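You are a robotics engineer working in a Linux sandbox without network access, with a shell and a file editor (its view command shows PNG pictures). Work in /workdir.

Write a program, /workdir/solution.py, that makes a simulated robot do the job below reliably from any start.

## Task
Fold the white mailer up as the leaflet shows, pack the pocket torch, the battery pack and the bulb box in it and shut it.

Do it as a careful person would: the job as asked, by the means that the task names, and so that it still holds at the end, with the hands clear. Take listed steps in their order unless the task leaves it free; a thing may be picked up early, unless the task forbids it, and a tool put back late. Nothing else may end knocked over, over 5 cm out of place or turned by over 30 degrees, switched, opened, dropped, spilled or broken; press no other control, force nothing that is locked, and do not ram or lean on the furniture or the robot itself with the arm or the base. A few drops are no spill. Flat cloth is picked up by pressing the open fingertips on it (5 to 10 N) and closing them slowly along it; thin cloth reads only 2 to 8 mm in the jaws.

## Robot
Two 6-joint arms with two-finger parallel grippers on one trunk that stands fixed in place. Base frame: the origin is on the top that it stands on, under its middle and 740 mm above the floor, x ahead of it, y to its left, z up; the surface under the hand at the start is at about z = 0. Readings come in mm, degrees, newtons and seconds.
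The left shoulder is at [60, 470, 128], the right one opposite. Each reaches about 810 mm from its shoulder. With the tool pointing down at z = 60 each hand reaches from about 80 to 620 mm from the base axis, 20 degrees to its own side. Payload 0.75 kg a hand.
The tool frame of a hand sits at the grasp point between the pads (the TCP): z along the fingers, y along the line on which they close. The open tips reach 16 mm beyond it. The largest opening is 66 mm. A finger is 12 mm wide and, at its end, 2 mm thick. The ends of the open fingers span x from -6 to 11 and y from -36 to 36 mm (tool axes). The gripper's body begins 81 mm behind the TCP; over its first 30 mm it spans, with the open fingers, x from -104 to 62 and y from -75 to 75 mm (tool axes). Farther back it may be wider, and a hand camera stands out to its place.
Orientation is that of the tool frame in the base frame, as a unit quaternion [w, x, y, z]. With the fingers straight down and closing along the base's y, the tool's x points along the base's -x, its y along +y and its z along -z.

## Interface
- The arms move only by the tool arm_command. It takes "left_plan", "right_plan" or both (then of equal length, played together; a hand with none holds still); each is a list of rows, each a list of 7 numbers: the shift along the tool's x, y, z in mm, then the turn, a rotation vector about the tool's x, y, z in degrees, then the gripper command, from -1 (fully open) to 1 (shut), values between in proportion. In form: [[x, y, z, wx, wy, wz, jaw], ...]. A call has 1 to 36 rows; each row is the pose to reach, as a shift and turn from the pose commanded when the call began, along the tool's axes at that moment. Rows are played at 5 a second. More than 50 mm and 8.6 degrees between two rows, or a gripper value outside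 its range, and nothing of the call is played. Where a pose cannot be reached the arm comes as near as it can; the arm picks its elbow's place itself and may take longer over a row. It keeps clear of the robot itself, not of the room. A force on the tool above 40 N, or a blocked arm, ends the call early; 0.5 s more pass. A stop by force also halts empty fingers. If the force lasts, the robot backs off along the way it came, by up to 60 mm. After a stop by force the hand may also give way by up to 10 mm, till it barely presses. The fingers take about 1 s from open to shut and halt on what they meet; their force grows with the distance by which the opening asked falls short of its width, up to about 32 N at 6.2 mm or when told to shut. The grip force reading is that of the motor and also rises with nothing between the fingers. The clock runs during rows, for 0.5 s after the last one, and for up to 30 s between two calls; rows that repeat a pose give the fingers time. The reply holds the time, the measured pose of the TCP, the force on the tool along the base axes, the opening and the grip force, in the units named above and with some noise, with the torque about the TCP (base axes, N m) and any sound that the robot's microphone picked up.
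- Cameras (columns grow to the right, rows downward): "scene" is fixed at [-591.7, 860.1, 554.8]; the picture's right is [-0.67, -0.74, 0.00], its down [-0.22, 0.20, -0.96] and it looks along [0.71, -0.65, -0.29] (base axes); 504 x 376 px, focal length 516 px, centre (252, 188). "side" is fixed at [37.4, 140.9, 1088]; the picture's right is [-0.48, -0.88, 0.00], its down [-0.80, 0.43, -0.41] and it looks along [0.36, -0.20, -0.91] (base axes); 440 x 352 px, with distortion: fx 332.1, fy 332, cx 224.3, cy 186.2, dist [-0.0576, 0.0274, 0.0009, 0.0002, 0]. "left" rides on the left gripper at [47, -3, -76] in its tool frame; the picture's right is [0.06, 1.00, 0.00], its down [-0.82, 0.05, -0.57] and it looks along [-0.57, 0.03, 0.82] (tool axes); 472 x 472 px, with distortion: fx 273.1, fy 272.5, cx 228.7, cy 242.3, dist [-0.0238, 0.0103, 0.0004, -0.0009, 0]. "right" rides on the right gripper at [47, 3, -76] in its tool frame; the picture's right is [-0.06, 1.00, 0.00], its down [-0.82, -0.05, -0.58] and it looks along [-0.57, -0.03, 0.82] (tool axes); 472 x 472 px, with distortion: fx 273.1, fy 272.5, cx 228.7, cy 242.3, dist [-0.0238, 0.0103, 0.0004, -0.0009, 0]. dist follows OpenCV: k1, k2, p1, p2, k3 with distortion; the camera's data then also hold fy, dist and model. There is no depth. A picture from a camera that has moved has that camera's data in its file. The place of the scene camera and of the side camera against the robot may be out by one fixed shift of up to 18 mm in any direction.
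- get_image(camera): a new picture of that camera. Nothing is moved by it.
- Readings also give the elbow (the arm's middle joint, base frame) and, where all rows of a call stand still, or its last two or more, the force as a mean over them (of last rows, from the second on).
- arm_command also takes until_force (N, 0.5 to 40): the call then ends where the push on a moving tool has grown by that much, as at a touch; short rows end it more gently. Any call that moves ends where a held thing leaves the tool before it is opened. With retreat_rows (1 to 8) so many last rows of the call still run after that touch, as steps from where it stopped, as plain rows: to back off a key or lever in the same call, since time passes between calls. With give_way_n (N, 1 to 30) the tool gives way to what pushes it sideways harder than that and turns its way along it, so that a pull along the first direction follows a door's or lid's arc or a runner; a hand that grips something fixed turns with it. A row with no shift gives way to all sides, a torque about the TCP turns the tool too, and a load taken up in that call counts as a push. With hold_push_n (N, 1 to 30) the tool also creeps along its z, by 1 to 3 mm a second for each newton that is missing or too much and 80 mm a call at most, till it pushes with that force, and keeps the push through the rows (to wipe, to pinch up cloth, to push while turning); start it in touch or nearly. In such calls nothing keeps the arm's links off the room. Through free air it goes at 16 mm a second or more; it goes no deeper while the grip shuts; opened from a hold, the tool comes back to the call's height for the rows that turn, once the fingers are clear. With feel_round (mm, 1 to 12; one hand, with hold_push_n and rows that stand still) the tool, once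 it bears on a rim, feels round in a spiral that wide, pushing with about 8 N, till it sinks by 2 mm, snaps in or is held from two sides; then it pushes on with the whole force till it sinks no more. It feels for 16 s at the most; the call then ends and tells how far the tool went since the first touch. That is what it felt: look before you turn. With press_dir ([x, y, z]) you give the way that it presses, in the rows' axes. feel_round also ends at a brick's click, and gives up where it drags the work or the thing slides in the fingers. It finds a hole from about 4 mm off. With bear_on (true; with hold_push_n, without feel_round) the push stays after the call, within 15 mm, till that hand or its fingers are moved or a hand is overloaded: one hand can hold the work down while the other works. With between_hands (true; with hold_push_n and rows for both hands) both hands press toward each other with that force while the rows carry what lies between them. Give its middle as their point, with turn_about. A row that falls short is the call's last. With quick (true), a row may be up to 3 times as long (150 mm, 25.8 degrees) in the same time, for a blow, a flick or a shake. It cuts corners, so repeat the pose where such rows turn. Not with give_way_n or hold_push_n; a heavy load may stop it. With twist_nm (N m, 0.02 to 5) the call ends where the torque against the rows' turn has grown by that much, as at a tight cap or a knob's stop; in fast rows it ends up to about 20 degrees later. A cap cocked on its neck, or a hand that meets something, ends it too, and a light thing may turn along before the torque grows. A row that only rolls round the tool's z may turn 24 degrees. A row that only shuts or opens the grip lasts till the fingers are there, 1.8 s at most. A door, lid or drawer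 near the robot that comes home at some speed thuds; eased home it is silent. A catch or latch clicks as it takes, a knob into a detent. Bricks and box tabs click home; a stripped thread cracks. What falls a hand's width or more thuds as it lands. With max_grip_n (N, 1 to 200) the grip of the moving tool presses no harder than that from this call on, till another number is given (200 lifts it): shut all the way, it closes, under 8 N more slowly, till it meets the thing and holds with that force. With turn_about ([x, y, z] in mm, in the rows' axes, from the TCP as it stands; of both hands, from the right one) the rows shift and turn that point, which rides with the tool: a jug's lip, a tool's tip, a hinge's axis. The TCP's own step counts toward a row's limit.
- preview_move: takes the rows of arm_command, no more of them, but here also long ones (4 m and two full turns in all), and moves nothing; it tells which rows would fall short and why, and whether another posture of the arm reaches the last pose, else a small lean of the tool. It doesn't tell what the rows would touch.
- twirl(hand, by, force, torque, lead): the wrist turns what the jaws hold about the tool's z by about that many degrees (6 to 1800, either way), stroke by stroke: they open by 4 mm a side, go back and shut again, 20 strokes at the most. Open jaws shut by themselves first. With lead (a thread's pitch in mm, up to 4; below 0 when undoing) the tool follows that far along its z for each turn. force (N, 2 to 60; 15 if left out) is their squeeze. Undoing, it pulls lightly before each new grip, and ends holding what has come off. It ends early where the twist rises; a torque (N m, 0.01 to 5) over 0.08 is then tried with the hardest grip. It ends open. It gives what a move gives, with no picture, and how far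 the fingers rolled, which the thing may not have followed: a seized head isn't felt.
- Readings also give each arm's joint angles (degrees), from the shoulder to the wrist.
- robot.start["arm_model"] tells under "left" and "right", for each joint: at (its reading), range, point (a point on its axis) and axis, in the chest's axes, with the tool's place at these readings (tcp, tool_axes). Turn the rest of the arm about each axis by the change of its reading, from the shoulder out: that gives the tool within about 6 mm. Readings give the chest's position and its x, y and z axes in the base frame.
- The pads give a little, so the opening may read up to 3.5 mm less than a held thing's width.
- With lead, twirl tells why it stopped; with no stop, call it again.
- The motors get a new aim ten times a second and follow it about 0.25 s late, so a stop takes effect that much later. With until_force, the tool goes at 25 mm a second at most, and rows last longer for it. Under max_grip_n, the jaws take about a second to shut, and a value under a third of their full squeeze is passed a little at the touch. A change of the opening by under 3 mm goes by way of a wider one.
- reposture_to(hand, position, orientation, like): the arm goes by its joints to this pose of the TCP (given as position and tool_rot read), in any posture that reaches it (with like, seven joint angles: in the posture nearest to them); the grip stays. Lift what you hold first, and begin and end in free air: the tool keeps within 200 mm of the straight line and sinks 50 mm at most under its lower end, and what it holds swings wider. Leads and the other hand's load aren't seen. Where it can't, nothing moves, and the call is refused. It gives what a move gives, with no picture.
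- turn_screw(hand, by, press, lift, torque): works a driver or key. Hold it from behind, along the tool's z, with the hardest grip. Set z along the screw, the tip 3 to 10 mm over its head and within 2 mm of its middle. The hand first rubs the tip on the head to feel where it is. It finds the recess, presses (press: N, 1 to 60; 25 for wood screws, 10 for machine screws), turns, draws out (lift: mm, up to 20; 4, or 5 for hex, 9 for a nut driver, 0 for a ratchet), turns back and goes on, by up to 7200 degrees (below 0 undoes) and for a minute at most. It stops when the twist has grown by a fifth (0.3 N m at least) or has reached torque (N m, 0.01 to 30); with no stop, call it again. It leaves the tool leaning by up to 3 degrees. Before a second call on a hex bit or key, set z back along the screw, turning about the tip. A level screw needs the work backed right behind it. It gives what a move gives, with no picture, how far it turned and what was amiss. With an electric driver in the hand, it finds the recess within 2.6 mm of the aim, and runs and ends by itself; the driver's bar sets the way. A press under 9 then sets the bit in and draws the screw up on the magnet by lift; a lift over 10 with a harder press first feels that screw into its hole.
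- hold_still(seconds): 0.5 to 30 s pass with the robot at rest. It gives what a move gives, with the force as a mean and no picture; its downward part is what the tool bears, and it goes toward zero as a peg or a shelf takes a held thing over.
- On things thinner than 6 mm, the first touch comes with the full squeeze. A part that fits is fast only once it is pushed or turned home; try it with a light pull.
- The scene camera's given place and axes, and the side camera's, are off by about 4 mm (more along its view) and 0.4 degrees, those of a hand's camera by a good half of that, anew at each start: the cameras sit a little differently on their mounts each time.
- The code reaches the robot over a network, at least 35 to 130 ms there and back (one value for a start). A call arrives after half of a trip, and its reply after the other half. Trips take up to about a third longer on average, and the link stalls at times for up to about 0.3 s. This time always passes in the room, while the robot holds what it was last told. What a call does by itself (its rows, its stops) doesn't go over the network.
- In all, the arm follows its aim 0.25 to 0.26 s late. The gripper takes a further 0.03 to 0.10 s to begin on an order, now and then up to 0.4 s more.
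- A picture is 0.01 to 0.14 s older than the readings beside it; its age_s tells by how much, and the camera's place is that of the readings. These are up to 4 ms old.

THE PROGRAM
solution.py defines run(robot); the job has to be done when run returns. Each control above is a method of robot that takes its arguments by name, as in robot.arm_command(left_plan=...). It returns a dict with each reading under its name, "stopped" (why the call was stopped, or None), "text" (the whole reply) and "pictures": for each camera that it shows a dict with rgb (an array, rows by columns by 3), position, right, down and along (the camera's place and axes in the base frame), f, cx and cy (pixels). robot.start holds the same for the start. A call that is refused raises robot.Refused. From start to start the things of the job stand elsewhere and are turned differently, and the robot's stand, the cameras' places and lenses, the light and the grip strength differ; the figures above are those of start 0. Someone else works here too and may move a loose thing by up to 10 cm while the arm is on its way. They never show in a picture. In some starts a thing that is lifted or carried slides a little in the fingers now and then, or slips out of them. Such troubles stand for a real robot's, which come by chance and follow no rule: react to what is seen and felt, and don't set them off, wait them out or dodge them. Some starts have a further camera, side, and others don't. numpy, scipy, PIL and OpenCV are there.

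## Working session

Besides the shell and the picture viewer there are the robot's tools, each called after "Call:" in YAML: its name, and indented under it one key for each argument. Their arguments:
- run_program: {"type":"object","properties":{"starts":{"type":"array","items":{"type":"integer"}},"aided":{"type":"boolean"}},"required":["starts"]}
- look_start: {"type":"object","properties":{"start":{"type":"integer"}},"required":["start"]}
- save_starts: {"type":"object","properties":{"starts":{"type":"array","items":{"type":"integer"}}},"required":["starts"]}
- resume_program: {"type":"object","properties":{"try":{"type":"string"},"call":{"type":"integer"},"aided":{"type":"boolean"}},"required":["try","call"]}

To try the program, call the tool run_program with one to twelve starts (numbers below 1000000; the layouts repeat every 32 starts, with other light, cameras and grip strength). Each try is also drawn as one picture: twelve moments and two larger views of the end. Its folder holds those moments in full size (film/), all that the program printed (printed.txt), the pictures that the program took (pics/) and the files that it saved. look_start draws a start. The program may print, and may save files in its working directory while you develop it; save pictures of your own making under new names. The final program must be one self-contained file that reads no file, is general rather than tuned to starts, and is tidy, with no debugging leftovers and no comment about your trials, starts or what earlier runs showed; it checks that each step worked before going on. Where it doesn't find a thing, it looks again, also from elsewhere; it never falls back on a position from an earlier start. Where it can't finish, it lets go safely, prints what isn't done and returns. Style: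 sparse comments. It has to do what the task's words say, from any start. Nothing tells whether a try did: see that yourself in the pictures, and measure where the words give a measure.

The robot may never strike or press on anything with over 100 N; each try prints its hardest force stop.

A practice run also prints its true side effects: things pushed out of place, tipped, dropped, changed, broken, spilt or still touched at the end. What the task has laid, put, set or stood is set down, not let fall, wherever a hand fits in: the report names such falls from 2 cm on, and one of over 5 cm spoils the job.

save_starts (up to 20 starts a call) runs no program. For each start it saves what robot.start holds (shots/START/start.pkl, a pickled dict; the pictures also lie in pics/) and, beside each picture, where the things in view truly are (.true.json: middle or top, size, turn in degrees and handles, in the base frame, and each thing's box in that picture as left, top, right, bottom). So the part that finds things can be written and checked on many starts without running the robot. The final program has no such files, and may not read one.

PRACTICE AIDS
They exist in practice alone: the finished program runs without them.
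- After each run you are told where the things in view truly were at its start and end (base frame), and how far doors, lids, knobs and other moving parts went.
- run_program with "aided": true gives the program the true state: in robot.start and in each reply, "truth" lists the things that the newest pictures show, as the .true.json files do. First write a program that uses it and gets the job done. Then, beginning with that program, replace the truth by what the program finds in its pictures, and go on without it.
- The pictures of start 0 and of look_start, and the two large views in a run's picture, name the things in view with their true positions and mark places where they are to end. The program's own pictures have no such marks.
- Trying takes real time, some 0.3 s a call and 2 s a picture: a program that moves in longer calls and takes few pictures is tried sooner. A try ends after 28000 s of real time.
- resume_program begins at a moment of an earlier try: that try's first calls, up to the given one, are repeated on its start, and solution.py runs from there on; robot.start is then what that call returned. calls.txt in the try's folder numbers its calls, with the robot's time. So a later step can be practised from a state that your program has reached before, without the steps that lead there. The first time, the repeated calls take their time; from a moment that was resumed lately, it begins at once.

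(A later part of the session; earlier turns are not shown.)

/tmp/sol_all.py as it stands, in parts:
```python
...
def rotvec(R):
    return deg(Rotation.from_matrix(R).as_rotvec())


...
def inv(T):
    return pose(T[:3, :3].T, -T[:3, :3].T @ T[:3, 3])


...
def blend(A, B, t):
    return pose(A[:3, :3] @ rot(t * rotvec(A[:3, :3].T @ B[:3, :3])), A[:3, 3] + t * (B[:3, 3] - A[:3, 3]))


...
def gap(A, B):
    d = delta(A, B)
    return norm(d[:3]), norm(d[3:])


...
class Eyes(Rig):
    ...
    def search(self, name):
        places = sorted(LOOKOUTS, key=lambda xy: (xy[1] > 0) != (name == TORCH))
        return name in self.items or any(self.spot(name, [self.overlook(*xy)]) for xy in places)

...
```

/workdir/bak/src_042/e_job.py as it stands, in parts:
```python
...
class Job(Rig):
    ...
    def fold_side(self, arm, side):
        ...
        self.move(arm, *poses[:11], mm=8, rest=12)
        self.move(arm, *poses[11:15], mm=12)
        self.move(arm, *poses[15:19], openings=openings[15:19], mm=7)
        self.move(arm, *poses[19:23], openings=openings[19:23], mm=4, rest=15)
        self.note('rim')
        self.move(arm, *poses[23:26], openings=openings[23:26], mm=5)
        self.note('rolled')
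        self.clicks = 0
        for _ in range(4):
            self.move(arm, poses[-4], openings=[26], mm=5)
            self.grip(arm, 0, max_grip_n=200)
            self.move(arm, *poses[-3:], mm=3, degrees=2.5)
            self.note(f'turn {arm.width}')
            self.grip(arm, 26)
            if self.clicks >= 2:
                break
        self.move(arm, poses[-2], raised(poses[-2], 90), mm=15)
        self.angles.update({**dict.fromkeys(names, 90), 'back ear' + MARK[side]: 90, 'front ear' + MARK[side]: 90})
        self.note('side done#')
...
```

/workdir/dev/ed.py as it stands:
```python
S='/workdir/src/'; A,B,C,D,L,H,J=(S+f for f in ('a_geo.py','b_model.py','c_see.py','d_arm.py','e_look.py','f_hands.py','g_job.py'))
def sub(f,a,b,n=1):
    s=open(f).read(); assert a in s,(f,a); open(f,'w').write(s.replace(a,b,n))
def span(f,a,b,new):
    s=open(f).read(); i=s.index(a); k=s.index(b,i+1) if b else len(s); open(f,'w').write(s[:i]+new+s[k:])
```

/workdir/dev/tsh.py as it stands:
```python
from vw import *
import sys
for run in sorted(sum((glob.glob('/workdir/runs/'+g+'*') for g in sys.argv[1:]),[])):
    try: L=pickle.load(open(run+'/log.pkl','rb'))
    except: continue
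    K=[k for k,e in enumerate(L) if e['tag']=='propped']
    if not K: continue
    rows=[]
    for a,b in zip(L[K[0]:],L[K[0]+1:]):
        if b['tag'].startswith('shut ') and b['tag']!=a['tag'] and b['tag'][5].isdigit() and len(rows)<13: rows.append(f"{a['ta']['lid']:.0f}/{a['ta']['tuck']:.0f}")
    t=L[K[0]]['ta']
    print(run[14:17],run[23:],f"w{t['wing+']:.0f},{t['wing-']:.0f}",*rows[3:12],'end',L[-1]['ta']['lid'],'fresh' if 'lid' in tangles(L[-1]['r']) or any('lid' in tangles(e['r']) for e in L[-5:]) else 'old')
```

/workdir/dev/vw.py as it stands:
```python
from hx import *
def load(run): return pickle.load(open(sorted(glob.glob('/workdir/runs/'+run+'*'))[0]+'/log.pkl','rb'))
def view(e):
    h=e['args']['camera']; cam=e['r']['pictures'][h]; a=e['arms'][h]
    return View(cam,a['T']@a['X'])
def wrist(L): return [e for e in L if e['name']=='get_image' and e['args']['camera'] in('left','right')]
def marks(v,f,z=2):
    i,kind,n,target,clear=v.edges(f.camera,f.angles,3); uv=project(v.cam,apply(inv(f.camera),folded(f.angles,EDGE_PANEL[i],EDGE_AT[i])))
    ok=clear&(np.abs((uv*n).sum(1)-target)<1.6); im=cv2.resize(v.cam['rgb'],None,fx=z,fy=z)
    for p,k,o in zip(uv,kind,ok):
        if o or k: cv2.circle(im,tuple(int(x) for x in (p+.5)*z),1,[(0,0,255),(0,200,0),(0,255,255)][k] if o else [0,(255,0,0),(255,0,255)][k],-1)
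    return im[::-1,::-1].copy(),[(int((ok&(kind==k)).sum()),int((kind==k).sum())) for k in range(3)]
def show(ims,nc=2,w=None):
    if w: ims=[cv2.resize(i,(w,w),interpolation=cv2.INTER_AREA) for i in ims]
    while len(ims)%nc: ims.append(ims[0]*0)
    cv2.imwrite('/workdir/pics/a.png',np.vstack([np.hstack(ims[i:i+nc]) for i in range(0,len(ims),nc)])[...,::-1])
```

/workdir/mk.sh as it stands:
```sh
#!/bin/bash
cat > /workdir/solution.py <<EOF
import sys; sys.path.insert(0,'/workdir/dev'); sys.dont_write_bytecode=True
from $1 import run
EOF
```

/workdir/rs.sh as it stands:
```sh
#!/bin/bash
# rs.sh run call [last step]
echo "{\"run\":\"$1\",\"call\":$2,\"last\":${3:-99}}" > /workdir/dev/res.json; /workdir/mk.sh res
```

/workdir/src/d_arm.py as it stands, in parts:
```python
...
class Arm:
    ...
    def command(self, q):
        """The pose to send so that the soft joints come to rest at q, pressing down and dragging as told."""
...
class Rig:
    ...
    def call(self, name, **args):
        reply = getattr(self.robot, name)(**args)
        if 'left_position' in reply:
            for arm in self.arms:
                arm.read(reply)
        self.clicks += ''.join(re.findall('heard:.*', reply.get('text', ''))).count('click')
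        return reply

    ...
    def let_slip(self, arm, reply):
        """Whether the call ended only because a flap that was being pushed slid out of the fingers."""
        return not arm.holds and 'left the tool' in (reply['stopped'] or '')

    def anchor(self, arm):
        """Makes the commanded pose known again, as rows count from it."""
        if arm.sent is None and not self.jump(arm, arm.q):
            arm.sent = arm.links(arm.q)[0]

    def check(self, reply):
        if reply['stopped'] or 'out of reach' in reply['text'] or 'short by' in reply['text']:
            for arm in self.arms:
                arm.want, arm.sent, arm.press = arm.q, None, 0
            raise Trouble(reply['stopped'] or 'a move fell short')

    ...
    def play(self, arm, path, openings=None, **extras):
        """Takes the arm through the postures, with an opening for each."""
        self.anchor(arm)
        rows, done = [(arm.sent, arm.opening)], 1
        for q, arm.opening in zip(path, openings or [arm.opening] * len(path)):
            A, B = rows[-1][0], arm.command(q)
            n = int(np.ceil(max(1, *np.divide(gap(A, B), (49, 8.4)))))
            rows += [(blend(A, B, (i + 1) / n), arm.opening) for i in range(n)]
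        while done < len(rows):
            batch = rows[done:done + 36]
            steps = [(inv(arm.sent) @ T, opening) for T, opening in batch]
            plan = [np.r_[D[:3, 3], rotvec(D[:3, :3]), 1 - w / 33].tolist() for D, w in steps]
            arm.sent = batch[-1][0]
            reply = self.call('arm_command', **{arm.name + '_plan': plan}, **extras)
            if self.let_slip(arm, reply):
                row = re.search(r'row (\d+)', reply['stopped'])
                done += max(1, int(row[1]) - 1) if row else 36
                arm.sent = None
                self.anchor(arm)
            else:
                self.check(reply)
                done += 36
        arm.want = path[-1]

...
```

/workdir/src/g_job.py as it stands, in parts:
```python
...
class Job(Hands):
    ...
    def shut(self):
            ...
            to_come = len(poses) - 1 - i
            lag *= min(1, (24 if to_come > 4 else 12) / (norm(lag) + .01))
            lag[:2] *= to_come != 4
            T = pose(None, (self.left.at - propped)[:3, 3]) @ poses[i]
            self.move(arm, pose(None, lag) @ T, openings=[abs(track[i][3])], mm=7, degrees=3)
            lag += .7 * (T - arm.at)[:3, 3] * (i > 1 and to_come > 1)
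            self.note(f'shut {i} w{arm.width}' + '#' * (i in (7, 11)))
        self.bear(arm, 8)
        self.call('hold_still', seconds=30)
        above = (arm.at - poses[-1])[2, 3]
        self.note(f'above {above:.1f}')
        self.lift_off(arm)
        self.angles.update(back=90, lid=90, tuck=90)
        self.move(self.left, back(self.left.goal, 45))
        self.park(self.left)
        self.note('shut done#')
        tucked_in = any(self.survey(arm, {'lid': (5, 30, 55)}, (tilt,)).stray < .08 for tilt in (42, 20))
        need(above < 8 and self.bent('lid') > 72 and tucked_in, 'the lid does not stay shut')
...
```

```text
truly, at the end (base frame, mm): white mailer middle [314.0, 49.0, 2.0], turned 89.0 degrees; pocket torch middle [287.0, 66.0, 12.0], turned -91.0 degrees; white mailer inside top [310.0, 49.0, 3.0], turned 89.0 degrees; battery pack middle [332.0, 73.0, 11.0], turned 89.0 degrees; bulb box middle [328.0, 8.0, 11.0], turned 178.0 degrees; lens disc middle [358.0, 360.0, 9.0], turned -90.0 degrees; lens disc middle [358.0, 435.0, 9.0], turned -90.0 degrees; reflector cup middle [278.0, 360.0, 12.0], turned -90.0 degrees; alloy thumb nut middle [433.0, 380.0, 9.0], turned 90.0 degrees; reflector cup middle [278.0, 435.0, 12.0], turned -90.0 degrees; lens disc middle [358.0, 285.0, 9.0], turned -90.0 degrees; reflector cup middle [278.0, 285.0, 12.0], turned -90.0 degrees; driver block middle [453.0, 440.0, 13.0], turned -90.0 degrees; switch cap middle [438.0, 285.0, 8.0], turned -90.0 degrees; lamp module middle [208.0, 360.0, 8.0], turned -90.0 degrees; alloy thumb nut middle [483.0, 335.0, 9.0], turned 90.0 degrees
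truly, parts that move: white mailer back wall turns from 90 (shut) to 0 (open) degrees: -0 at the start, -0.2 to 143.9 on the way, 91.2 at the end; white mailer lid turns from 90 (shut) to 0 (open) degrees: -0 at the start, -8.8 to 91.4 on the way, 91.4 at the end; white mailer left back ear turns from 90 (shut) to 0 (open) degrees: 0 at the start, -17.1 to 151.7 on the way, 89.5 at the end; white mailer right back ear turns from 90 (shut) to 0 (open) degrees: 0 at the start, -17.1 to 144.6 on the way, 89.5 at the end; white mailer left lid wing turns from 90 (shut) to 0 (open) degrees: 0 at the start, -0.3 to 164.3 on the way, 95.7 at the end; white mailer right lid wing turns from 90 (shut) to 0 (open) degrees: 0 at the start, 0 to 164.2 on the way, 95.7 at the end; white mailer tuck flap turns from 90 (shut) to 0 (open) degrees: -0 at the start, -0 to 134.8 on the way, 88.2 at the end; white mailer left outer wall turns from 90 (shut) to 0 (open) degrees: -0 at the start, -0.3 to 90.4 on the way, 89.6 at the end
The mailer is folded, packed and shut.

start 522: the program ran to its end; ended at 1132 s after 659 calls; force stops 0; side effects: none; picture: runs/085_start522/film.png
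truly, at the start (base frame, mm): white mailer middle [280.0, -187.0, 2.0], turned -37.0 degrees; pocket torch middle [350.0, 129.0, 9.0], turned 81.0 degrees; white mailer inside top [283.0, -184.0, 3.0], turned -37.0 degrees; battery pack middle [421.0, -399.0, 8.0], turned 4.0 degrees; bulb box middle [429.0, -521.0, 8.0], turned -23.0 degrees; lens disc middle [408.0, 435.0, 9.0], turned -90.0 degrees; reflector cup middle [328.0, 435.0, 12.0], turned -90.0 degrees; driver block middle [503.0, 440.0, 13.0], turned -90.0 degrees; lens disc middle [408.0, 360.0, 9.0], turned -90.0 degrees; alloy thumb nut middle [483.0, 380.0, 9.0], turned 90.0 degrees; reflector cup middle [328.0, 360.0, 12.0], turned -90.0 degrees; lamp module middle [258.0, 435.0, 8.0], turned -90.0 degrees; white mailer right front ear middle [318.0, -317.0, 2.0], turned to -0.0 degrees (shut 90.0, open 0.0); lamp module middle [258.0, 360.0, 8.0], turned -90.0 degrees; lens disc middle [408.0, 285.0, 9.0], turned -90.0 degrees; white mailer right inner wall middle [432.0, -300.0, 2.0], turned to 0.0 degrees (shut 90.0, open 0.0)
truly, at the end (base frame, mm): white mailer middle [316.0, 42.0, 2.0], turned 87.0 degrees; pocket torch middle [287.0, 51.0, 12.0], turned 87.0 degrees; white mailer inside top [312.0, 42.0, 3.0], turned 87.0 degrees; battery pack middle [335.0, 62.0, 11.0], turned 84.0 degrees; bulb box middle [330.0, 3.0, 11.0], turned 176.0 degrees; reflector cup middle [328.0, 360.0, 12.0], turned -90.0 degrees; reflector cup middle [328.0, 435.0, 12.0], turned -90.0 degrees; lens disc middle [408.0, 360.0, 9.0], turned -90.0 degrees; lens disc middle [408.0, 435.0, 9.0], turned -90.0 degrees; lamp module middle [258.0, 360.0, 8.0], turned -90.0 degrees; reflector cup middle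 [328.0, 285.0, 12.0], turned -90.0 degrees; lamp module middle [258.0, 435.0, 8.0], turned -90.0 degrees; lens disc middle [408.0, 285.0, 9.0], turned -90.0 degrees; lamp module middle [258.0, 285.0, 8.0], turned -90.0 degrees; alloy thumb nut middle [483.0, 380.0, 9.0], turned 90.0 degrees; driver block middle [503.0, 440.0, 13.0], turned -90.0 degrees
truly, parts that move: white mailer right front ear turns from 90 (shut) to 0 (open) degrees: -0 at the start, -24.9 to 152.8 on the way, 89.4 at the end; white mailer right inner wall turns from 90 (shut) to 0 (open) degrees: 0 at the start, 0 to 99.5 on the way, 97.7 at the end; white mailer front wall turns from 90 (shut) to 0 (open) degrees: 0 at the start, 0 to 145.4 on the way, 87.4 at the end; white mailer left front ear turns from 90 (shut) to 0 (open) degrees: -0 at the start, -24.9 to 156.1 on the way, 89.4 at the end; white mailer left outer wall turns from 90 (shut) to 0 (open) degrees: -0 at the start, -0.1 to 90.4 on the way, 89.6 at the end; white mailer back wall turns from 90 (shut) to 0 (open) degrees: -0 at the start, -0 to 144.5 on the way, 91.2 at the end; white mailer right outer wall turns from 90 (shut) to 0 (open) degrees: -0 at the start, -0.1 to 90.4 on the way, 89.6 at the end; white mailer left wall top turns from 90 (shut) to 0 (open) degrees: 0 at the start, -0.3 to 98.4 on the way, 84.3 at the end
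At packing: stopped (right hand): the held thing left the tool; the commanded pose is now the measured one
The mailer is folded, packed and shut.

start 523: the program ran to its end; ended at 1208 s after 716 calls; force stops 0; side effects: none; picture: runs/085_start523/film.png
truly, at the start (base frame, mm): white mailer middle [250.0, -264.0, 2.0], turned -43.0 degrees; pocket torch middle [264.0, 122.0, 9.0], turned -9.0 degrees; white mailer inside top [253.0, -261.0, 3.0], turned -43.0 degrees; battery pack middle [428.0, -514.0, 8.0], turned -76.0 degrees; bulb box middle [496.0, -287.0, 8.0], turned 134.0 degrees; lens disc middle [408.0, 435.0, 9.0], turned -90.0 degrees; reflector cup middle [328.0, 435.0, 12.0], turned -90.0 degrees; driver block middle [503.0, 440.0, 13.0], turned -90.0 degrees; lens disc middle [408.0, 360.0, 9.0], turned -90.0 degrees; alloy thumb nut middle [483.0, 380.0, 9.0], turned 90.0 degrees; reflector cup middle [328.0, 360.0, 12.0], turned -90.0 degrees; white mailer right inner wall middle [388.0, -393.0, 2.0], turned to 0.0 degrees (shut 90.0, open 0.0); white mailer right front ear middle [272.0, -398.0, 2.0], turned to -0.0 degrees (shut 90.0, open 0.0); lamp module middle [258.0, 435.0, 8.0], turned -90.0 degrees; white mailer right wall top middle [363.0, -370.0, 2.0], turned to 0.0 degrees (shut 90.0, open 0.0); white mailer right outer wall middle [337.0, -346.0, 2.0], turned to -0.0 degrees (shut 90.0, open 0.0)
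truly, at the end (base frame, mm): white mailer middle [306.0, 39.0, 2.0], turned 86.0 degrees; pocket torch middle [276.0, 51.0, 12.0], turned 88.0 degrees; white mailer inside top [302.0, 39.0, 3.0], turned 86.0 degrees; battery pack middle [327.0, 59.0, 11.0], turned -88.0 degrees; bulb box middle [319.0, -4.0, 11.0], turned 176.0 degrees; reflector cup middle [328.0, 360.0, 12.0], turned -90.0 degrees; reflector cup middle [328.0, 435.0, 12.0], turned -90.0 degrees; lens disc middle [408.0, 360.0, 9.0], turned -90.0 degrees; lens disc middle [408.0, 435.0, 9.0], turned -90.0 degrees; reflector cup middle [328.0, 285.0, 12.0], turned -90.0 degrees; lamp module middle [258.0, 360.0, 8.0], turned -90.0 degrees; lens disc middle [408.0, 285.0, 9.0], turned -90.0 degrees; lamp module middle [258.0, 435.0, 8.0], turned -90.0 degrees; lamp module middle [258.0, 285.0, 8.0], turned -90.0 degrees; alloy thumb nut middle [483.0, 380.0, 9.0], turned 90.0 degrees; driver block middle [503.0, 440.0, 13.0], turned -90.0 degrees
truly, parts that move: white mailer right inner wall turns from 90 (shut) to 0 (open) degrees: 0 at the start, 0 to 110.6 on the way, 98.2 at the end; white mailer right front ear turns from 90 (shut) to 0 (open) degrees: -0 at the start, -27.9 to 142.7 on the way, 89.4 at the end; white mailer right wall top turns from 90 (shut) to 0 (open) degrees: 0 at the start, -1 to 98.1 on the way, 81.1 at the end; white mailer right outer wall turns from 90 (shut) to 0 (open) degrees: -0 at the start, -0.4 to 90.4 on the way, 89.6 at the end; white mailer back wall turns from 90 (shut) to 0 (open) degrees: -0 at the start, -0 to 145.4 on the way, 91.2 at the end; white mailer left outer wall turns from 90 (shut) to 0 (open) degrees: -0 at the start, -0.2 to 90.4 on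 the way, 89.6 at the end; white mailer left back ear turns from 90 (shut) to 0 (open) degrees: 0 at the start, -21 to 149.3 on the way, 89.5 at the end; white mailer front wall turns from 90 (shut) to 0 (open) degrees: 0 at the start, 0 to 147.1 on the way, 86.3 at the end
At the left wing: a wing does not stay folded
The mailer is folded, packed and shut.

start 524: the program ran to its end; ended at 1205 s after 720 calls; force stops 0; side effects: none; picture: runs/085_start524/film.png
truly, at the start (base frame, mm): white mailer middle [260.0, -274.0, 2.0], turned 102.0 degrees; pocket torch middle [327.0, 112.0, 9.0], turned 44.0 degrees; white mailer inside top [256.0, -275.0, 3.0], turned 102.0 degrees; battery pack middle [484.0, -381.0, 8.0], turned 121.0 degrees; bulb box middle [424.0, -448.0, 8.0], turned 13.0 degrees; lens disc middle [408.0, 435.0, 9.0], turned -90.0 degrees; reflector cup middle [328.0, 435.0, 12.0], turned -90.0 degrees; white mailer left wall top middle [293.0, -426.0, 2.0], turned to 0.0 degrees (shut 90.0, open 0.0); white mailer left outer wall middle [285.0, -392.0, 2.0], turned to -0.0 degrees (shut 90.0, open 0.0); driver block middle [503.0, 440.0, 13.0], turned -90.0 degrees; white mailer left inner wall middle [300.0, -459.0, 2.0], turned to 0.0 degrees (shut 90.0, open 0.0); lens disc middle [408.0, 360.0, 9.0], turned -90.0 degrees; alloy thumb nut middle [483.0, 380.0, 9.0], turned 90.0 degrees; white mailer left back ear middle [202.0, -397.0, 2.0], turned to 0.0 degrees (shut 90.0, open 0.0); reflector cup middle [328.0, 360.0, 12.0], turned -90.0 degrees; white mailer left front ear middle [364.0, -362.0, 2.0], turned to -0.0 degrees (shut 90.0, open 0.0)
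truly, at the end (base frame, mm): white mailer middle [322.0, 51.0, 2.0], turned 88.0 degrees; pocket torch middle [295.0, 60.0, 12.0], turned 88.0 degrees; white mailer inside top [318.0, 51.0, 3.0], turned 88.0 degrees; battery pack middle [339.0, 75.0, 11.0], turned 85.0 degrees; bulb box middle [334.0, 14.0, 11.0], turned -2.0 degrees; reflector cup middle [328.0, 360.0, 12.0], turned -90.0 degrees; reflector cup middle [328.0, 435.0, 12.0], turned -90.0 degrees; lens disc middle [408.0, 360.0, 9.0], turned -90.0 degrees; lamp module middle [258.0, 360.0, 8.0], turned -90.0 degrees; reflector cup middle [328.0, 285.0, 12.0], turned -90.0 degrees; lens disc middle [408.0, 435.0, 9.0], turned -90.0 degrees; lamp module middle [258.0, 435.0, 8.0], turned -90.0 degrees; lens disc middle [408.0, 285.0, 9.0], turned -90.0 degrees; lamp module middle [258.0, 285.0, 8.0], turned -90.0 degrees; alloy thumb nut middle [483.0, 380.0, 9.0], turned 90.0 degrees; driver block middle [503.0, 440.0, 13.0], turned -90.0 degrees
truly, parts that move: white mailer left wall top turns from 90 (shut) to 0 (open) degrees: 0 at the start, -0.9 to 98 on the way, 81.5 at the end; white mailer left outer wall turns from 90 (shut) to 0 (open) degrees: -0 at the start, -0.1 to 90.4 on the way, 89.6 at the end; white mailer left inner wall turns from 90 (shut) to 0 (open) degrees: 0 at the start, 0 to 110.3 on the way, 97.7 at the end; white mailer left back ear turns from 90 (shut) to 0 (open) degrees: 0 at the start, -23.1 to 152.8 on the way, 89.5 at the end; white mailer left front ear turns from 90 (shut) to 0 (open) degrees: -0 at the start, -32.7 to 155.6 on the way, 89.5 at the end; white mailer back wall turns from 90 (shut) to 0 (open) degrees: -0 at the start, -0.1 to 146.2 on the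 way, 91.2 at the end; white mailer left lid wing turns from 90 (shut) to 0 (open) degrees: 0 at the start, -2.7 to 164.7 on the way, 95.8 at the end; white mailer lid turns from 90 (shut) to 0 (open) degrees: -0 at the start, -6.6 to 91.4 on the way, 91.4 at the end
The mailer is folded, packed and shut.

start 525: the program ran to its end; ended at 1127 s after 657 calls; force stops 0; side effects: none; picture: runs/085_start525/film.png
truly, at the start (base frame, mm): white mailer middle [257.0, -268.0, 2.0], turned -32.0 degrees; pocket torch middle [317.0, 92.0, 9.0], turned -81.0 degrees; white mailer inside top [259.0, -265.0, 3.0], turned -32.0 degrees; battery pack middle [223.0, -475.0, 8.0], turned 175.0 degrees; bulb box middle [484.0, -436.0, 8.0], turned 155.0 degrees; lens disc middle [408.0, 435.0, 9.0], turned -90.0 degrees; reflector cup middle [328.0, 435.0, 12.0], turned -90.0 degrees; driver block middle [503.0, 440.0, 13.0], turned -90.0 degrees; lens disc middle [408.0, 360.0, 9.0], turned -90.0 degrees; alloy thumb nut middle [483.0, 380.0, 9.0], turned 90.0 degrees; reflector cup middle [328.0, 360.0, 12.0], turned -90.0 degrees; lamp module middle [258.0, 435.0, 8.0], turned -90.0 degrees; lamp module middle [258.0, 360.0, 8.0], turned -90.0 degrees; lens disc middle [408.0, 285.0, 9.0], turned -90.0 degrees; alloy thumb nut middle [533.0, 335.0, 9.0], turned 90.0 degrees; reflector cup middle [328.0, 285.0, 12.0], turned -90.0 degrees
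truly, at the end (base frame, mm): white mailer middle [301.0, 45.0, 2.0], turned 84.0 degrees; pocket torch middle [273.0, 59.0, 12.0], turned -98.0 degrees; white mailer inside top [297.0, 45.0, 3.0], turned 84.0 degrees; battery pack middle [317.0, 69.0, 11.0], turned 84.0 degrees; bulb box middle [306.0, 7.0, 11.0], turned 175.0 degrees; reflector cup middle [328.0, 360.0, 12.0], turned -90.0 degrees; reflector cup middle [328.0, 435.0, 12.0], turned -90.0 degrees; lens disc middle [408.0, 360.0, 9.0], turned -90.0 degrees; lens disc middle [408.0, 435.0, 9.0], turned -90.0 degrees; lamp module middle [258.0, 360.0, 8.0], turned -90.0 degrees; reflector cup middle [328.0, 285.0, 12.0], turned -90.0 degrees; lamp module middle [258.0, 435.0, 8.0], turned -90.0 degrees; lens disc middle [408.0, 285.0, 9.0], turned -90.0 degrees; lamp module middle [258.0, 285.0, 8.0], turned -90.0 degrees; alloy thumb nut middle [483.0, 380.0, 9.0], turned 90.0 degrees; driver block middle [503.0, 440.0, 13.0], turned -90.0 degrees
truly, parts that move: white mailer back wall turns from 90 (shut) to 0 (open) degrees: -0 at the start, -0 to 145.3 on the way, 91.2 at the end; white mailer left outer wall turns from 90 (shut) to 0 (open) degrees: -0 at the start, -0.2 to 90.4 on the way, 89.6 at the end; white mailer front wall turns from 90 (shut) to 0 (open) degrees: 0 at the start, 0 to 148.4 on the way, 89.1 at the end; white mailer left back ear turns from 90 (shut) to 0 (open) degrees: 0 at the start, -20.9 to 148.4 on the way, 89.5 at the end; white mailer right back ear turns from 90 (shut) to 0 (open) degrees: 0 at the start, -20.9 to 142.7 on the way, 89.5 at the end; white mailer right outer wall turns from 90 (shut) to 0 (open) degrees: -0 at the start, -0.1 to 90.4 on the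 way, 89.6 at the end; white mailer left front ear turns from 90 (shut) to 0 (open) degrees: -0 at the start, -34 to 157.2 on the way, 89.5 at the end; white mailer left lid wing turns from 90 (shut) to 0 (open) degrees: 0 at the start, 0 to 163.6 on the way, 94.9 at the end
At laying the blank ready: the left hand has no way to work at [ 287. -224.   19.]
The mailer is folded, packed and shut.

start 526: the program ran to its end; ended at 1286 s after 757 calls; force stops 1, the hardest at 41 N; side effects: none; picture: runs/085_start526/film.png
truly, at the start (base frame, mm): white mailer middle [251.0, -169.0, 2.0], turned -141.0 degrees; pocket torch middle [318.0, 127.0, 9.0], turned 62.0 degrees; white mailer inside top [254.0, -172.0, 3.0], turned -141.0 degrees; battery pack middle [216.0, -424.0, 8.0], turned 125.0 degrees; bulb box middle [493.0, -443.0, 8.0], turned 96.0 degrees; lens disc middle [408.0, 435.0, 9.0], turned -90.0 degrees; reflector cup middle [328.0, 435.0, 12.0], turned -90.0 degrees; driver block middle [503.0, 440.0, 13.0], turned -90.0 degrees; lens disc middle [408.0, 360.0, 9.0], turned -90.0 degrees; alloy thumb nut middle [483.0, 380.0, 9.0], turned 90.0 degrees; reflector cup middle [328.0, 360.0, 12.0], turned -90.0 degrees; lamp module middle [258.0, 435.0, 8.0], turned -90.0 degrees; lamp module middle [258.0, 360.0, 8.0], turned -90.0 degrees; lens disc middle [408.0, 285.0, 9.0], turned -90.0 degrees; alloy thumb nut middle [533.0, 335.0, 9.0], turned 90.0 degrees; reflector cup middle [328.0, 285.0, 12.0], turned -90.0 degrees
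truly, at the end (base frame, mm): white mailer middle [322.0, 44.0, 2.0], turned 88.0 degrees; pocket torch middle [294.0, 53.0, 12.0], turned 89.0 degrees; white mailer inside top [318.0, 44.0, 3.0], turned 88.0 degrees; battery pack middle [341.0, 68.0, 11.0], turned 86.0 degrees; bulb box middle [330.0, 3.0, 11.0], turned 179.0 degrees; reflector cup middle [328.0, 360.0, 12.0], turned -90.0 degrees; reflector cup middle [328.0, 435.0, 12.0], turned -90.0 degrees; lens disc middle [408.0, 360.0, 9.0], turned -90.0 degrees; lamp module middle [258.0, 360.0, 8.0], turned -90.0 degrees; lens disc middle [408.0, 435.0, 9.0], turned -90.0 degrees; reflector cup middle [328.0, 285.0, 12.0], turned -90.0 degrees; lamp module middle [258.0, 435.0, 8.0], turned -90.0 degrees; lens disc middle [408.0, 285.0, 9.0], turned -90.0 degrees; lamp module middle [258.0, 285.0, 8.0], turned -90.0 degrees; alloy thumb nut middle [483.0, 380.0, 9.0], turned 90.0 degrees; driver block middle [503.0, 440.0, 13.0], turned -90.0 degrees
truly, parts that move: white mailer back wall turns from 90 (shut) to 0 (open) degrees: -0 at the start, -0.1 to 145.9 on the way, 91.2 at the end; white mailer right back ear turns from 90 (shut) to 0 (open) degrees: 0 at the start, -22.2 to 145.6 on the way, 89.5 at the end; white mailer right outer wall turns from 90 (shut) to 0 (open) degrees: -0 at the start, -0.1 to 90.4 on the way, 89.6 at the end; white mailer lid turns from 90 (shut) to 0 (open) degrees: -0 at the start, -5.7 to 91.4 on the way, 89.4 at the end; white mailer right lid wing turns from 90 (shut) to 0 (open) degrees: 0 at the start, -2.3 to 172 on the way, 95.6 at the end; white mailer right wall top turns from 90 (shut) to 0 (open) degrees: 0 at the start, -0.5 to 97.1 on the way, 80.5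 at the end; white mailer front wall turns from 90 (shut) to 0 (open) degrees: 0 at the start, 0 to 149.8 on the way, 89.1 at the end; white mailer left outer wall turns from 90 (shut) to 0 (open) degrees: -0 at the start, -0.1 to 90.4 on the way, 89.6 at the end
At laying the blank ready: a move fell short
At laying the blank ready: stopped in row 34 (right hand): the force on the tool passed its limit at 41 N (the readings are from after the stop); the commanded pose is now the measured one
The mailer is folded, packed and shut.
```

```bash
cd /workdir; cat dev/ends.py; python3 dev/ends.py 085; cmp solution.py bak/solution_085.py
```

```text
import cv2,numpy as np,glob,sys
ims=[]
for r in sorted(glob.glob(f'/workdir/runs/{sys.argv[1]}_*')):
    f=sorted(glob.glob(r+'/pics/*_right.png'),key=lambda p:int(p.split('/')[-1].split('_')[0]))[-1]
    im=cv2.imread(f)[::-1,::-1][90:390,86:386].copy(); im=cv2.resize(im,(330,330),interpolation=cv2.INTER_CUBIC); cv2.putText(im,r.split('start')[-1],(5,20),0,.7,(0,0,255),2); ims.append(im)
while len(ims)%4: ims.append(ims[0]*0)
cv2.imwrite('/workdir/pics/a.png',np.vstack([np.hstack(ims[i:i+4]) for i in range(0,len(ims),4)]))
```

View /workdir/pics/a.png

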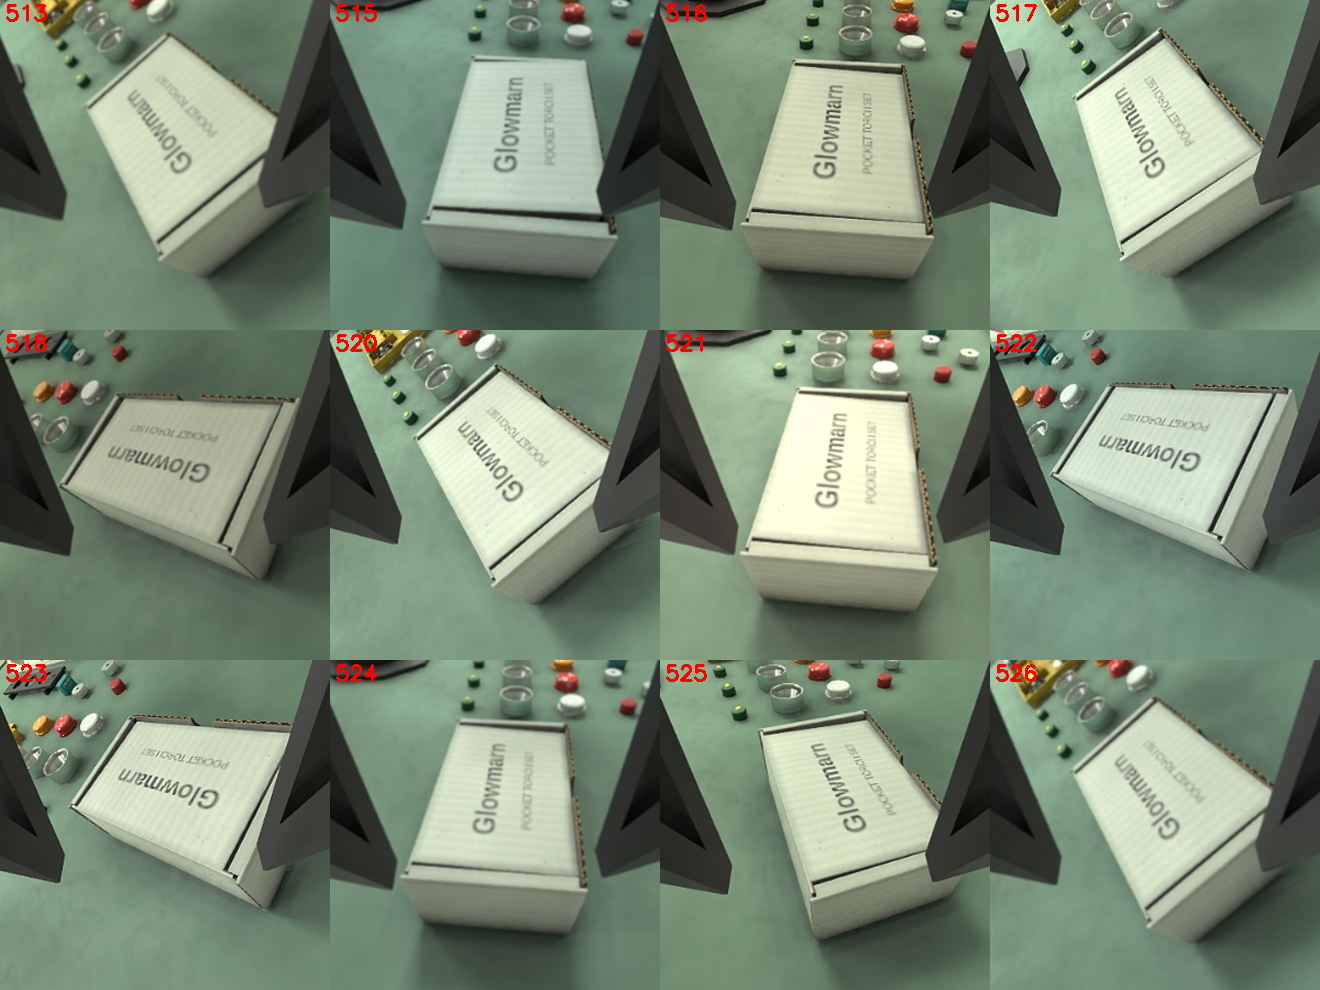

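```bash
cd /workdir; ls runs/085_start522/film; python3 - <<'E'
import cv2,numpy as np,glob
rows=[]
for s in (515,522,523):
    r=f'runs/085_start{s}'
    f=sorted(glob.glob(r+'/pics/*_right.png'),key=lambda p:int(p.split('/')[-1].split('_')[0]))[-1]
    im=cv2.imread(f)[::-1,::-1][110:350,126:386]; rows.append(cv2.resize(im,(520,480),interpolation=cv2.INTER_CUBIC))
cv2.imwrite('pics/b.png',np.hstack(rows))
E
```

```text
00_0s.png
01_35s.png
02_85s.png
03_126s.png
04_178s.png
05_250s.png
06_395s.png
07_549s.png
08_685s.png
09_800s.png
10_989s.png
11_1132s.png
```

View /workdir/pics/b.png

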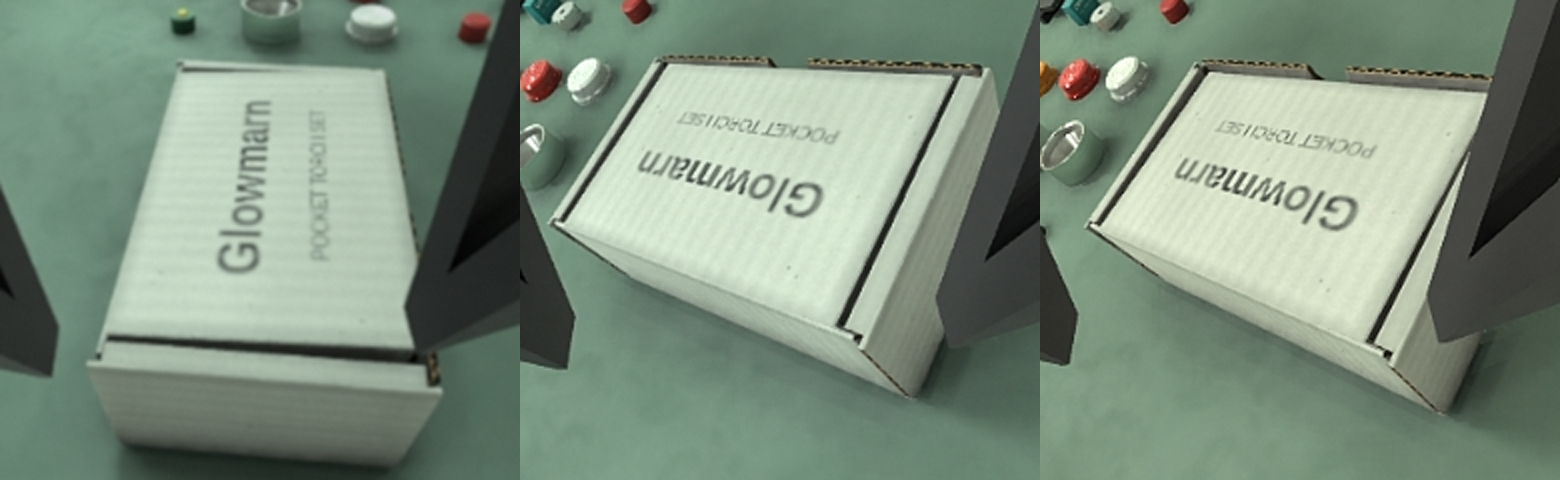

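View /workdir/runs/085_start523/film.png

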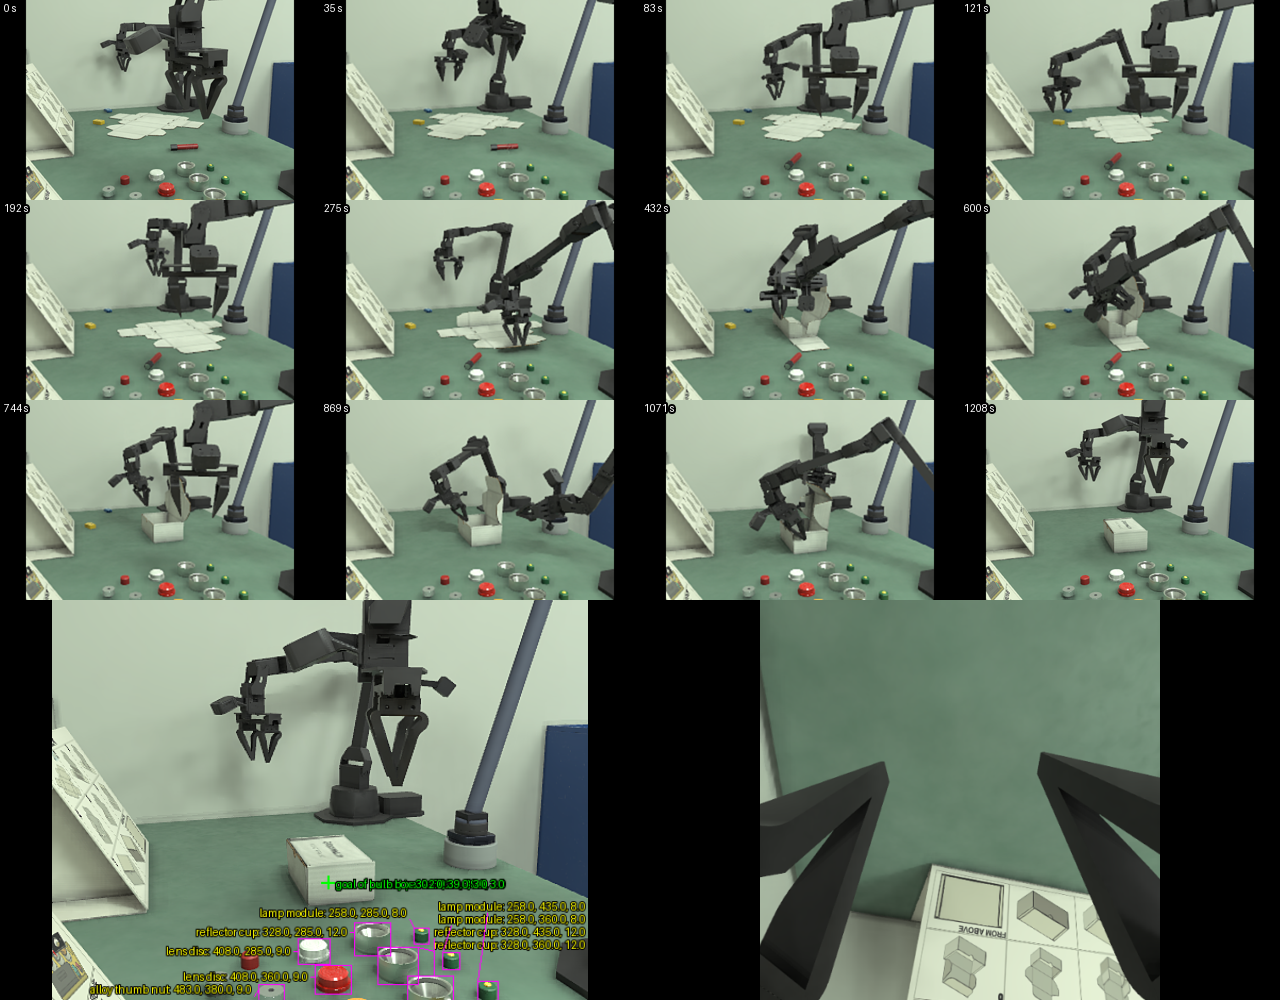

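```bash
cd /workdir/dev; cat res.py; python3 - <<'E'
from ed import *
span(D,"        rows, done = [(arm.sent, arm.opening)], 1","        arm.want = path[-1]",'''        aims = [(arm.command(q), w) for q, w in zip(path, openings or [arm.opening] * len(path))]
        arm.opening = aims[-1][1]
        while aims:
            rows = [(arm.sent, None)]
            for B, opening in aims:
                A = rows[-1][0]
                n = int(np.ceil(max(1, *np.divide(gap(A, B), (49, 8.4)))))
                rows += [(blend(A, B, (i + 1) / n), opening) for i in range(n)]
            batch, aims = rows[1:37], rows[37:]
            steps = [(inv(arm.sent) @ T, opening) for T, opening in batch]
            plan = [np.r_[D[:3, 3], rotvec(D[:3, :3]), 1 - w / 33].tolist() for D, w in steps]
            arm.sent = batch[-1][0]
            reply = self.call('arm_command', **{arm.name + '_plan': plan}, **extras)
            if self.let_slip(arm, reply):
                row = re.search(r'row (\\d+)', reply['stopped'])
                aims, arm.sent = rows[max(2, int(row[1])):] if row else aims, None
                self.anchor(arm)
            else:
                self.check(reply)
''')
sub(J,"""        self.call('hold_still', seconds=30)
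""","""        for _ in range(4):
            self.call('hold_still', seconds=30)
""")
E
diff ../src/d_arm.py ../bak/src_085/d_arm.py; grep -h "left the tool" ../runs/07*/dbg.txt | cut -c1-150 | head
```

```text
from hx import *
import traceback,json
def run(robot):
    cs=json.load(open('/workdir/dev/res.json'))
    if isinstance(cs,list): cs=min(cs,key=lambda c:abs(c['clock']-robot.start['clock']))
    c=cs; j=restore(robot,c['run'],c['call']); j.marks=True
    try:
        if c.get('code'): exec(c['code'])
        else: j.first=j.step; j.lastt=c['last']; j.do()
    except Exception: out(traceback.format_exc()); raise
    finally: j.save()
278,286c278,284
<         aims = [(arm.command(q), w) for q, w in zip(path, openings or [arm.opening] * len(path))]
<         arm.opening = aims[-1][1]
<         while aims:
<             rows = [(arm.sent, None)]
<             for B, opening in aims:
<                 A = rows[-1][0]
<                 n = int(np.ceil(max(1, *np.divide(gap(A, B), (49, 8.4)))))
<                 rows += [(blend(A, B, (i + 1) / n), opening) for i in range(n)]
<             batch, aims = rows[1:37], rows[37:]
---
>         rows, done = [(arm.sent, arm.opening)], 1
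>         for q, arm.opening in zip(path, openings or [arm.opening] * len(path)):
>             A, B = rows[-1][0], arm.command(q)
>             n = int(np.ceil(max(1, *np.divide(gap(A, B), (49, 8.4)))))
>             rows += [(blend(A, B, (i + 1) / n), arm.opening) for i in range(n)]
>         while done < len(rows):
>             batch = rows[done:done + 36]
293c291,292
<                 aims, arm.sent = rows[max(2, int(row[1])):] if row else aims, None
---
>                 done += max(1, int(row[1]) - 1) if row else 36
>                 arm.sent = None
296a296
>                 done += 36
  673 !! stopped in row 2 (right hand): the held thing left the tool; the commanded pose is now the measured one
  369 !! stopped in row 5 (right hand): the held thing left the tool; the commanded pose is now the measured one
  397 !! stopped in row 1 (left hand): the held thing left the tool; the commanded pose is now the measured one
  388 !! stopped in row 3 (right hand): the held thing left the tool; the commanded pose is now the measured one
  437 !! stopped in row 3 (left hand): the held thing left the tool; the commanded pose is now the measured one
  387 !! stopped in row 5 (left hand): the held thing left the tool; the commanded pose is now the measured one
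  449 !! stopped in row 3 (left hand): the held thing left the tool; the commanded pose is now the measured one
```

```bash
cd /workdir; ./rs.sh 078_start416 705
```

```text
(no output)
```

Call:
resume_program:
  try: "078_start416"
  call: 705
  aided: true

```text
start 416: the program ran to its end; ended at 1755 s after 201 calls; force stops 0; side effects: none; picture: runs/086_start416/film.png
truly, at the start (base frame, mm): white mailer middle [230.0, -233.0, 2.0], turned -92.0 degrees; pocket torch middle [424.0, 51.0, 9.0], turned 81.0 degrees; white mailer inside top [234.0, -233.0, 3.0], turned -92.0 degrees; battery pack middle [329.0, -509.0, 8.0], turned -26.0 degrees; bulb box middle [358.0, -428.0, 8.0], turned 8.0 degrees; white mailer left inner wall middle [238.0, -44.0, 2.0], turned to 0.0 degrees (shut 90.0, open 0.0); white mailer left wall top middle [236.0, -78.0, 2.0], turned to 0.0 degrees (shut 90.0, open 0.0); white mailer left outer wall middle [235.0, -113.0, 2.0], turned to -0.0 degrees (shut 90.0, open 0.0); white mailer left back ear middle [317.0, -128.0, 2.0], turned to 0.0 degrees (shut 90.0, open 0.0); white mailer left front ear middle [152.0, -121.0, 2.0], turned to -0.0 degrees (shut 90.0, open 0.0); white mailer left lid wing middle [400.0, -140.0, 2.0], turned to 0.0 degrees (shut 90.0, open 0.0); white mailer right back ear middle [307.0, -344.0, 2.0], turned to 0.0 degrees (shut 90.0, open 0.0); white mailer right wall top middle [223.0, -387.0, 2.0], turned to 0.0 degrees (shut 90.0, open 0.0); white mailer right lid wing middle [392.0, -340.0, 2.0], turned to 0.0 degrees (shut 90.0, open 0.0); white mailer right inner wall middle [221.0, -421.0, 2.0], turned to 0.0 degrees (shut 90.0, open 0.0); white mailer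 right outer wall middle [224.0, -352.0, 2.0], turned to -0.0 degrees (shut 90.0, open 0.0)
truly, at the end (base frame, mm): white mailer middle [467.0, -136.0, 2.0], turned -22.0 degrees; pocket torch middle [450.0, -86.0, 12.0], turned -23.0 degrees; white mailer inside top [468.0, -133.0, 3.0], turned -22.0 degrees; battery pack middle [407.0, -93.0, 29.0], turned 127.0 degrees; bulb box middle [302.0, -118.0, 8.0], turned 22.0 degrees; white mailer tuck flap middle [445.0, -192.0, 130.0], turned to 17.6 degrees (shut 90.0, open 0.0); lens disc middle [408.0, 360.0, 9.0], turned -90.0 degrees; reflector cup middle [328.0, 285.0, 12.0], turned -90.0 degrees; lens disc middle [408.0, 285.0, 9.0], turned -90.0 degrees; white mailer front wall middle [448.0, -185.0, 33.0], turned to 91.2 degrees (shut 90.0, open 0.0); alloy thumb nut middle [483.0, 380.0, 9.0], turned 90.0 degrees; white mailer left front ear middle [377.0, -132.0, 31.0], turned to 89.5 degrees (shut 90.0, open 0.0); white mailer lid middle [470.0, -128.0, 93.0], turned to 54.3 degrees (shut 90.0, open 0.0); switch cap middle [488.0, 285.0, 8.0], turned -90.0 degrees; white mailer left wall top middle [388.0, -105.0, 64.0], turned to 94.8 degrees (shut 90.0, open 0.0); white mailer left lid wing middle [379.0, -88.0, 97.0], turned to -12.4 degrees (shut 90.0, open 0.0)
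truly, parts that move: white mailer left inner wall turns from 90 (shut) to 0 (open) degrees: 0 at the start, -0.1 to 109.7 on the way, 84.5 at the end; white mailer left wall top turns from 90 (shut) to 0 (open) degrees: 0 at the start, -0.8 to 98.1 on the way, 94.8 at the end; white mailer left outer wall turns from 90 (shut) to 0 (open) degrees: -0 at the start, -0.1 to 90.5 on the way, 89.6 at the end; white mailer left back ear turns from 90 (shut) to 0 (open) degrees: 0 at the start, -23.5 to 152.4 on the way, 89.5 at the end; white mailer left front ear turns from 90 (shut) to 0 (open) degrees: -0 at the start, -46.1 to 152.7 on the way, 89.5 at the end; white mailer left lid wing turns from 90 (shut) to 0 (open) degrees: 0 at the start, -26.4 to 0.7 on the way, -12.4 at the end; white mailer right back ear turns from 90 (shut) to 0 (open) degrees: 0 at the start, -23.5 to 136.7 on the way, 89.5 at the end; white mailer right wall top turns from 90 (shut) to 0 (open) degrees: 0 at the start, -0.6 to 97.9 on the way, 94.9 at the end
At shutting: the lid does not stay shut
At shutting: the mailer is not made out
At shutting: the lid does not stay shut
At shutting: the mailer is not where it was
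At shutting: the mailer is not where it was
Not done: shutting
```

```bash
cd /workdir; cp bak/solution_085.py solution.py; cd dev; python3 tsh.py 086; tail -22 ../runs/086*/dbg.txt | cut -c1-120
```

```text
086 416 w11,0 27/18 28/18 27/18 39/18 49/18 59/18 81/18 87/18 87/18 end 54.3 fresh
851 shut 13 w62.0: lid=86 w+=-24 M(0,-30,-13) r(0,-42,75) e(-2,5,3) F(-9,-4,1)
852 shut 14 w61.9: w-=-25 M(1,-32,-13) r(0,-45,72) e(-2,5,5) F(-8,-4,2)
853 shut 15 w62.0: M(1,-31,-13) r(1,-45,74) e(-1,6,18) F(2,2,13)
854 shut 16 w62.0: M(4,-31,-13) r(3,-45,76) e(1,6,24) F(-1,0,18)
859 above 19.7: tuck=13 M(5,-31,-12) r(6,-45,76) e(3,6,25) F(-4,-1,18)
863 shut done: lid=84 w+=-22 w-=-23 M(5,-36,-15) l(-68,473,171) e(2,0,1) F(4,-3,2)
867 look 156 0.49 0.00 0.44 lid~86: lid=54 w-=-12 M(-9,1,0)
869 look 30 0.12 0.25 0.38 lid~58: w+=-9 M(-9,1,0)
871 look 107 0.30 0.08 0.47 lid~20: M(-9,1,0)
873 look 135 0.48 0.00 0.43 lid~31: M(-5,1,0)
874 TROUBLE the lid does not stay shut: M(-5,1,0) r(-88,-3,322) e(-2,2,0) F(2,-8,-4)
877 STEP shutting: M(-5,1,0) r(-88,-3,322) e(-2,2,0) F(1,-5,-2) clock 1719
879 look 136 0.48 0.00 0.41 lid~81 tuck~85: M(-4,2,0)
879 work [ 0 90  0] cost -5: M(-4,2,0)
884 look 26 0.20 0.00 0.80 : lid=64 tuck=18 M(-2,3,1)
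885 TROUBLE the mailer is not where it was: M(-2,3,1) r(0,-57,123) e(0,0,0) F(3,6,1)
888 STEP shutting: lid=54 M(-2,3,1) r(0,-69,174) e(0,-1,-3) F(0,0,-4) clock 1731
891 look 110 0.37 0.00 0.49 lid~84 tuck~83: M(-2,3,1)
893 look 155 0.50 0.00 0.43 lid~82 tuck~87: M(-6,1,0)
893 work [ 0 90 45] cost -2: M(-6,1,0)
898 look 21 0.10 0.00 0.88 : lid=66 M(-6,1,0)
899 TROUBLE the mailer is not where it was: M(-6,1,0) r(0,-58,123) e(0,-1,0) F(-1,-5,0)
```

```bash
cd /workdir; head -8 runs/086*/dbg.txt | cut -c1-260; echo; grep -n "REFUSED\|!! " runs/078_start416/dbg.txt | cut -c1-130 | head -12; wc -l runs/078_start416/calls.txt; sed -n 700,707p runs/078_start416/calls.txt
```

```text
706 STEP shutting: lid=20 r-=92 tuck=18 w-=0 M(-11,-52,-43) r(-118,10,233) e(-1,-1,1) F(2,-1,-1) clock 1145
708 look 124 0.85 0.00 0.05 lid~35: M(-6,9,-2)
708 work [20 55  0] cost 4: M(-6,9,-2)
712 look 75 0.67 0.00 0.21 : i+=85 r+=95 w+=11 M(-3,6,-1)
713 propped: i-=87 M(-3,6,-1) l(1,61,32) e(1,1,0) F(2,4,3)
715 look 201 0.62 0.03 0.10 lid~18 tuck~40: M(-6,12,0)
715 work [  0 -90  30] cost 2: M(-6,12,0)
720 look 77 0.69 0.00 0.21 : M(-9,13,-1)

161:  388 !! stopped in row 3 (right hand): the held thing left the tool; the commanded pose is now the measured one
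163:  392 !!  heard: click, click
185:  437 !! stopped in row 3 (left hand): the held thing left the tool; the commanded pose is now the measured one
187:  441 !!  heard: click, click
753 runs/078_start416/calls.txt
700 1135.7 s get_image
701 1138.5 s arm_command
702 1138.7 s get_image
703 1140.5 s reposture_to
704 1142.1 s arm_command
705 1142.2 s get_image
706 1144.8 s reposture_to
707 1144.8 s get_image
```

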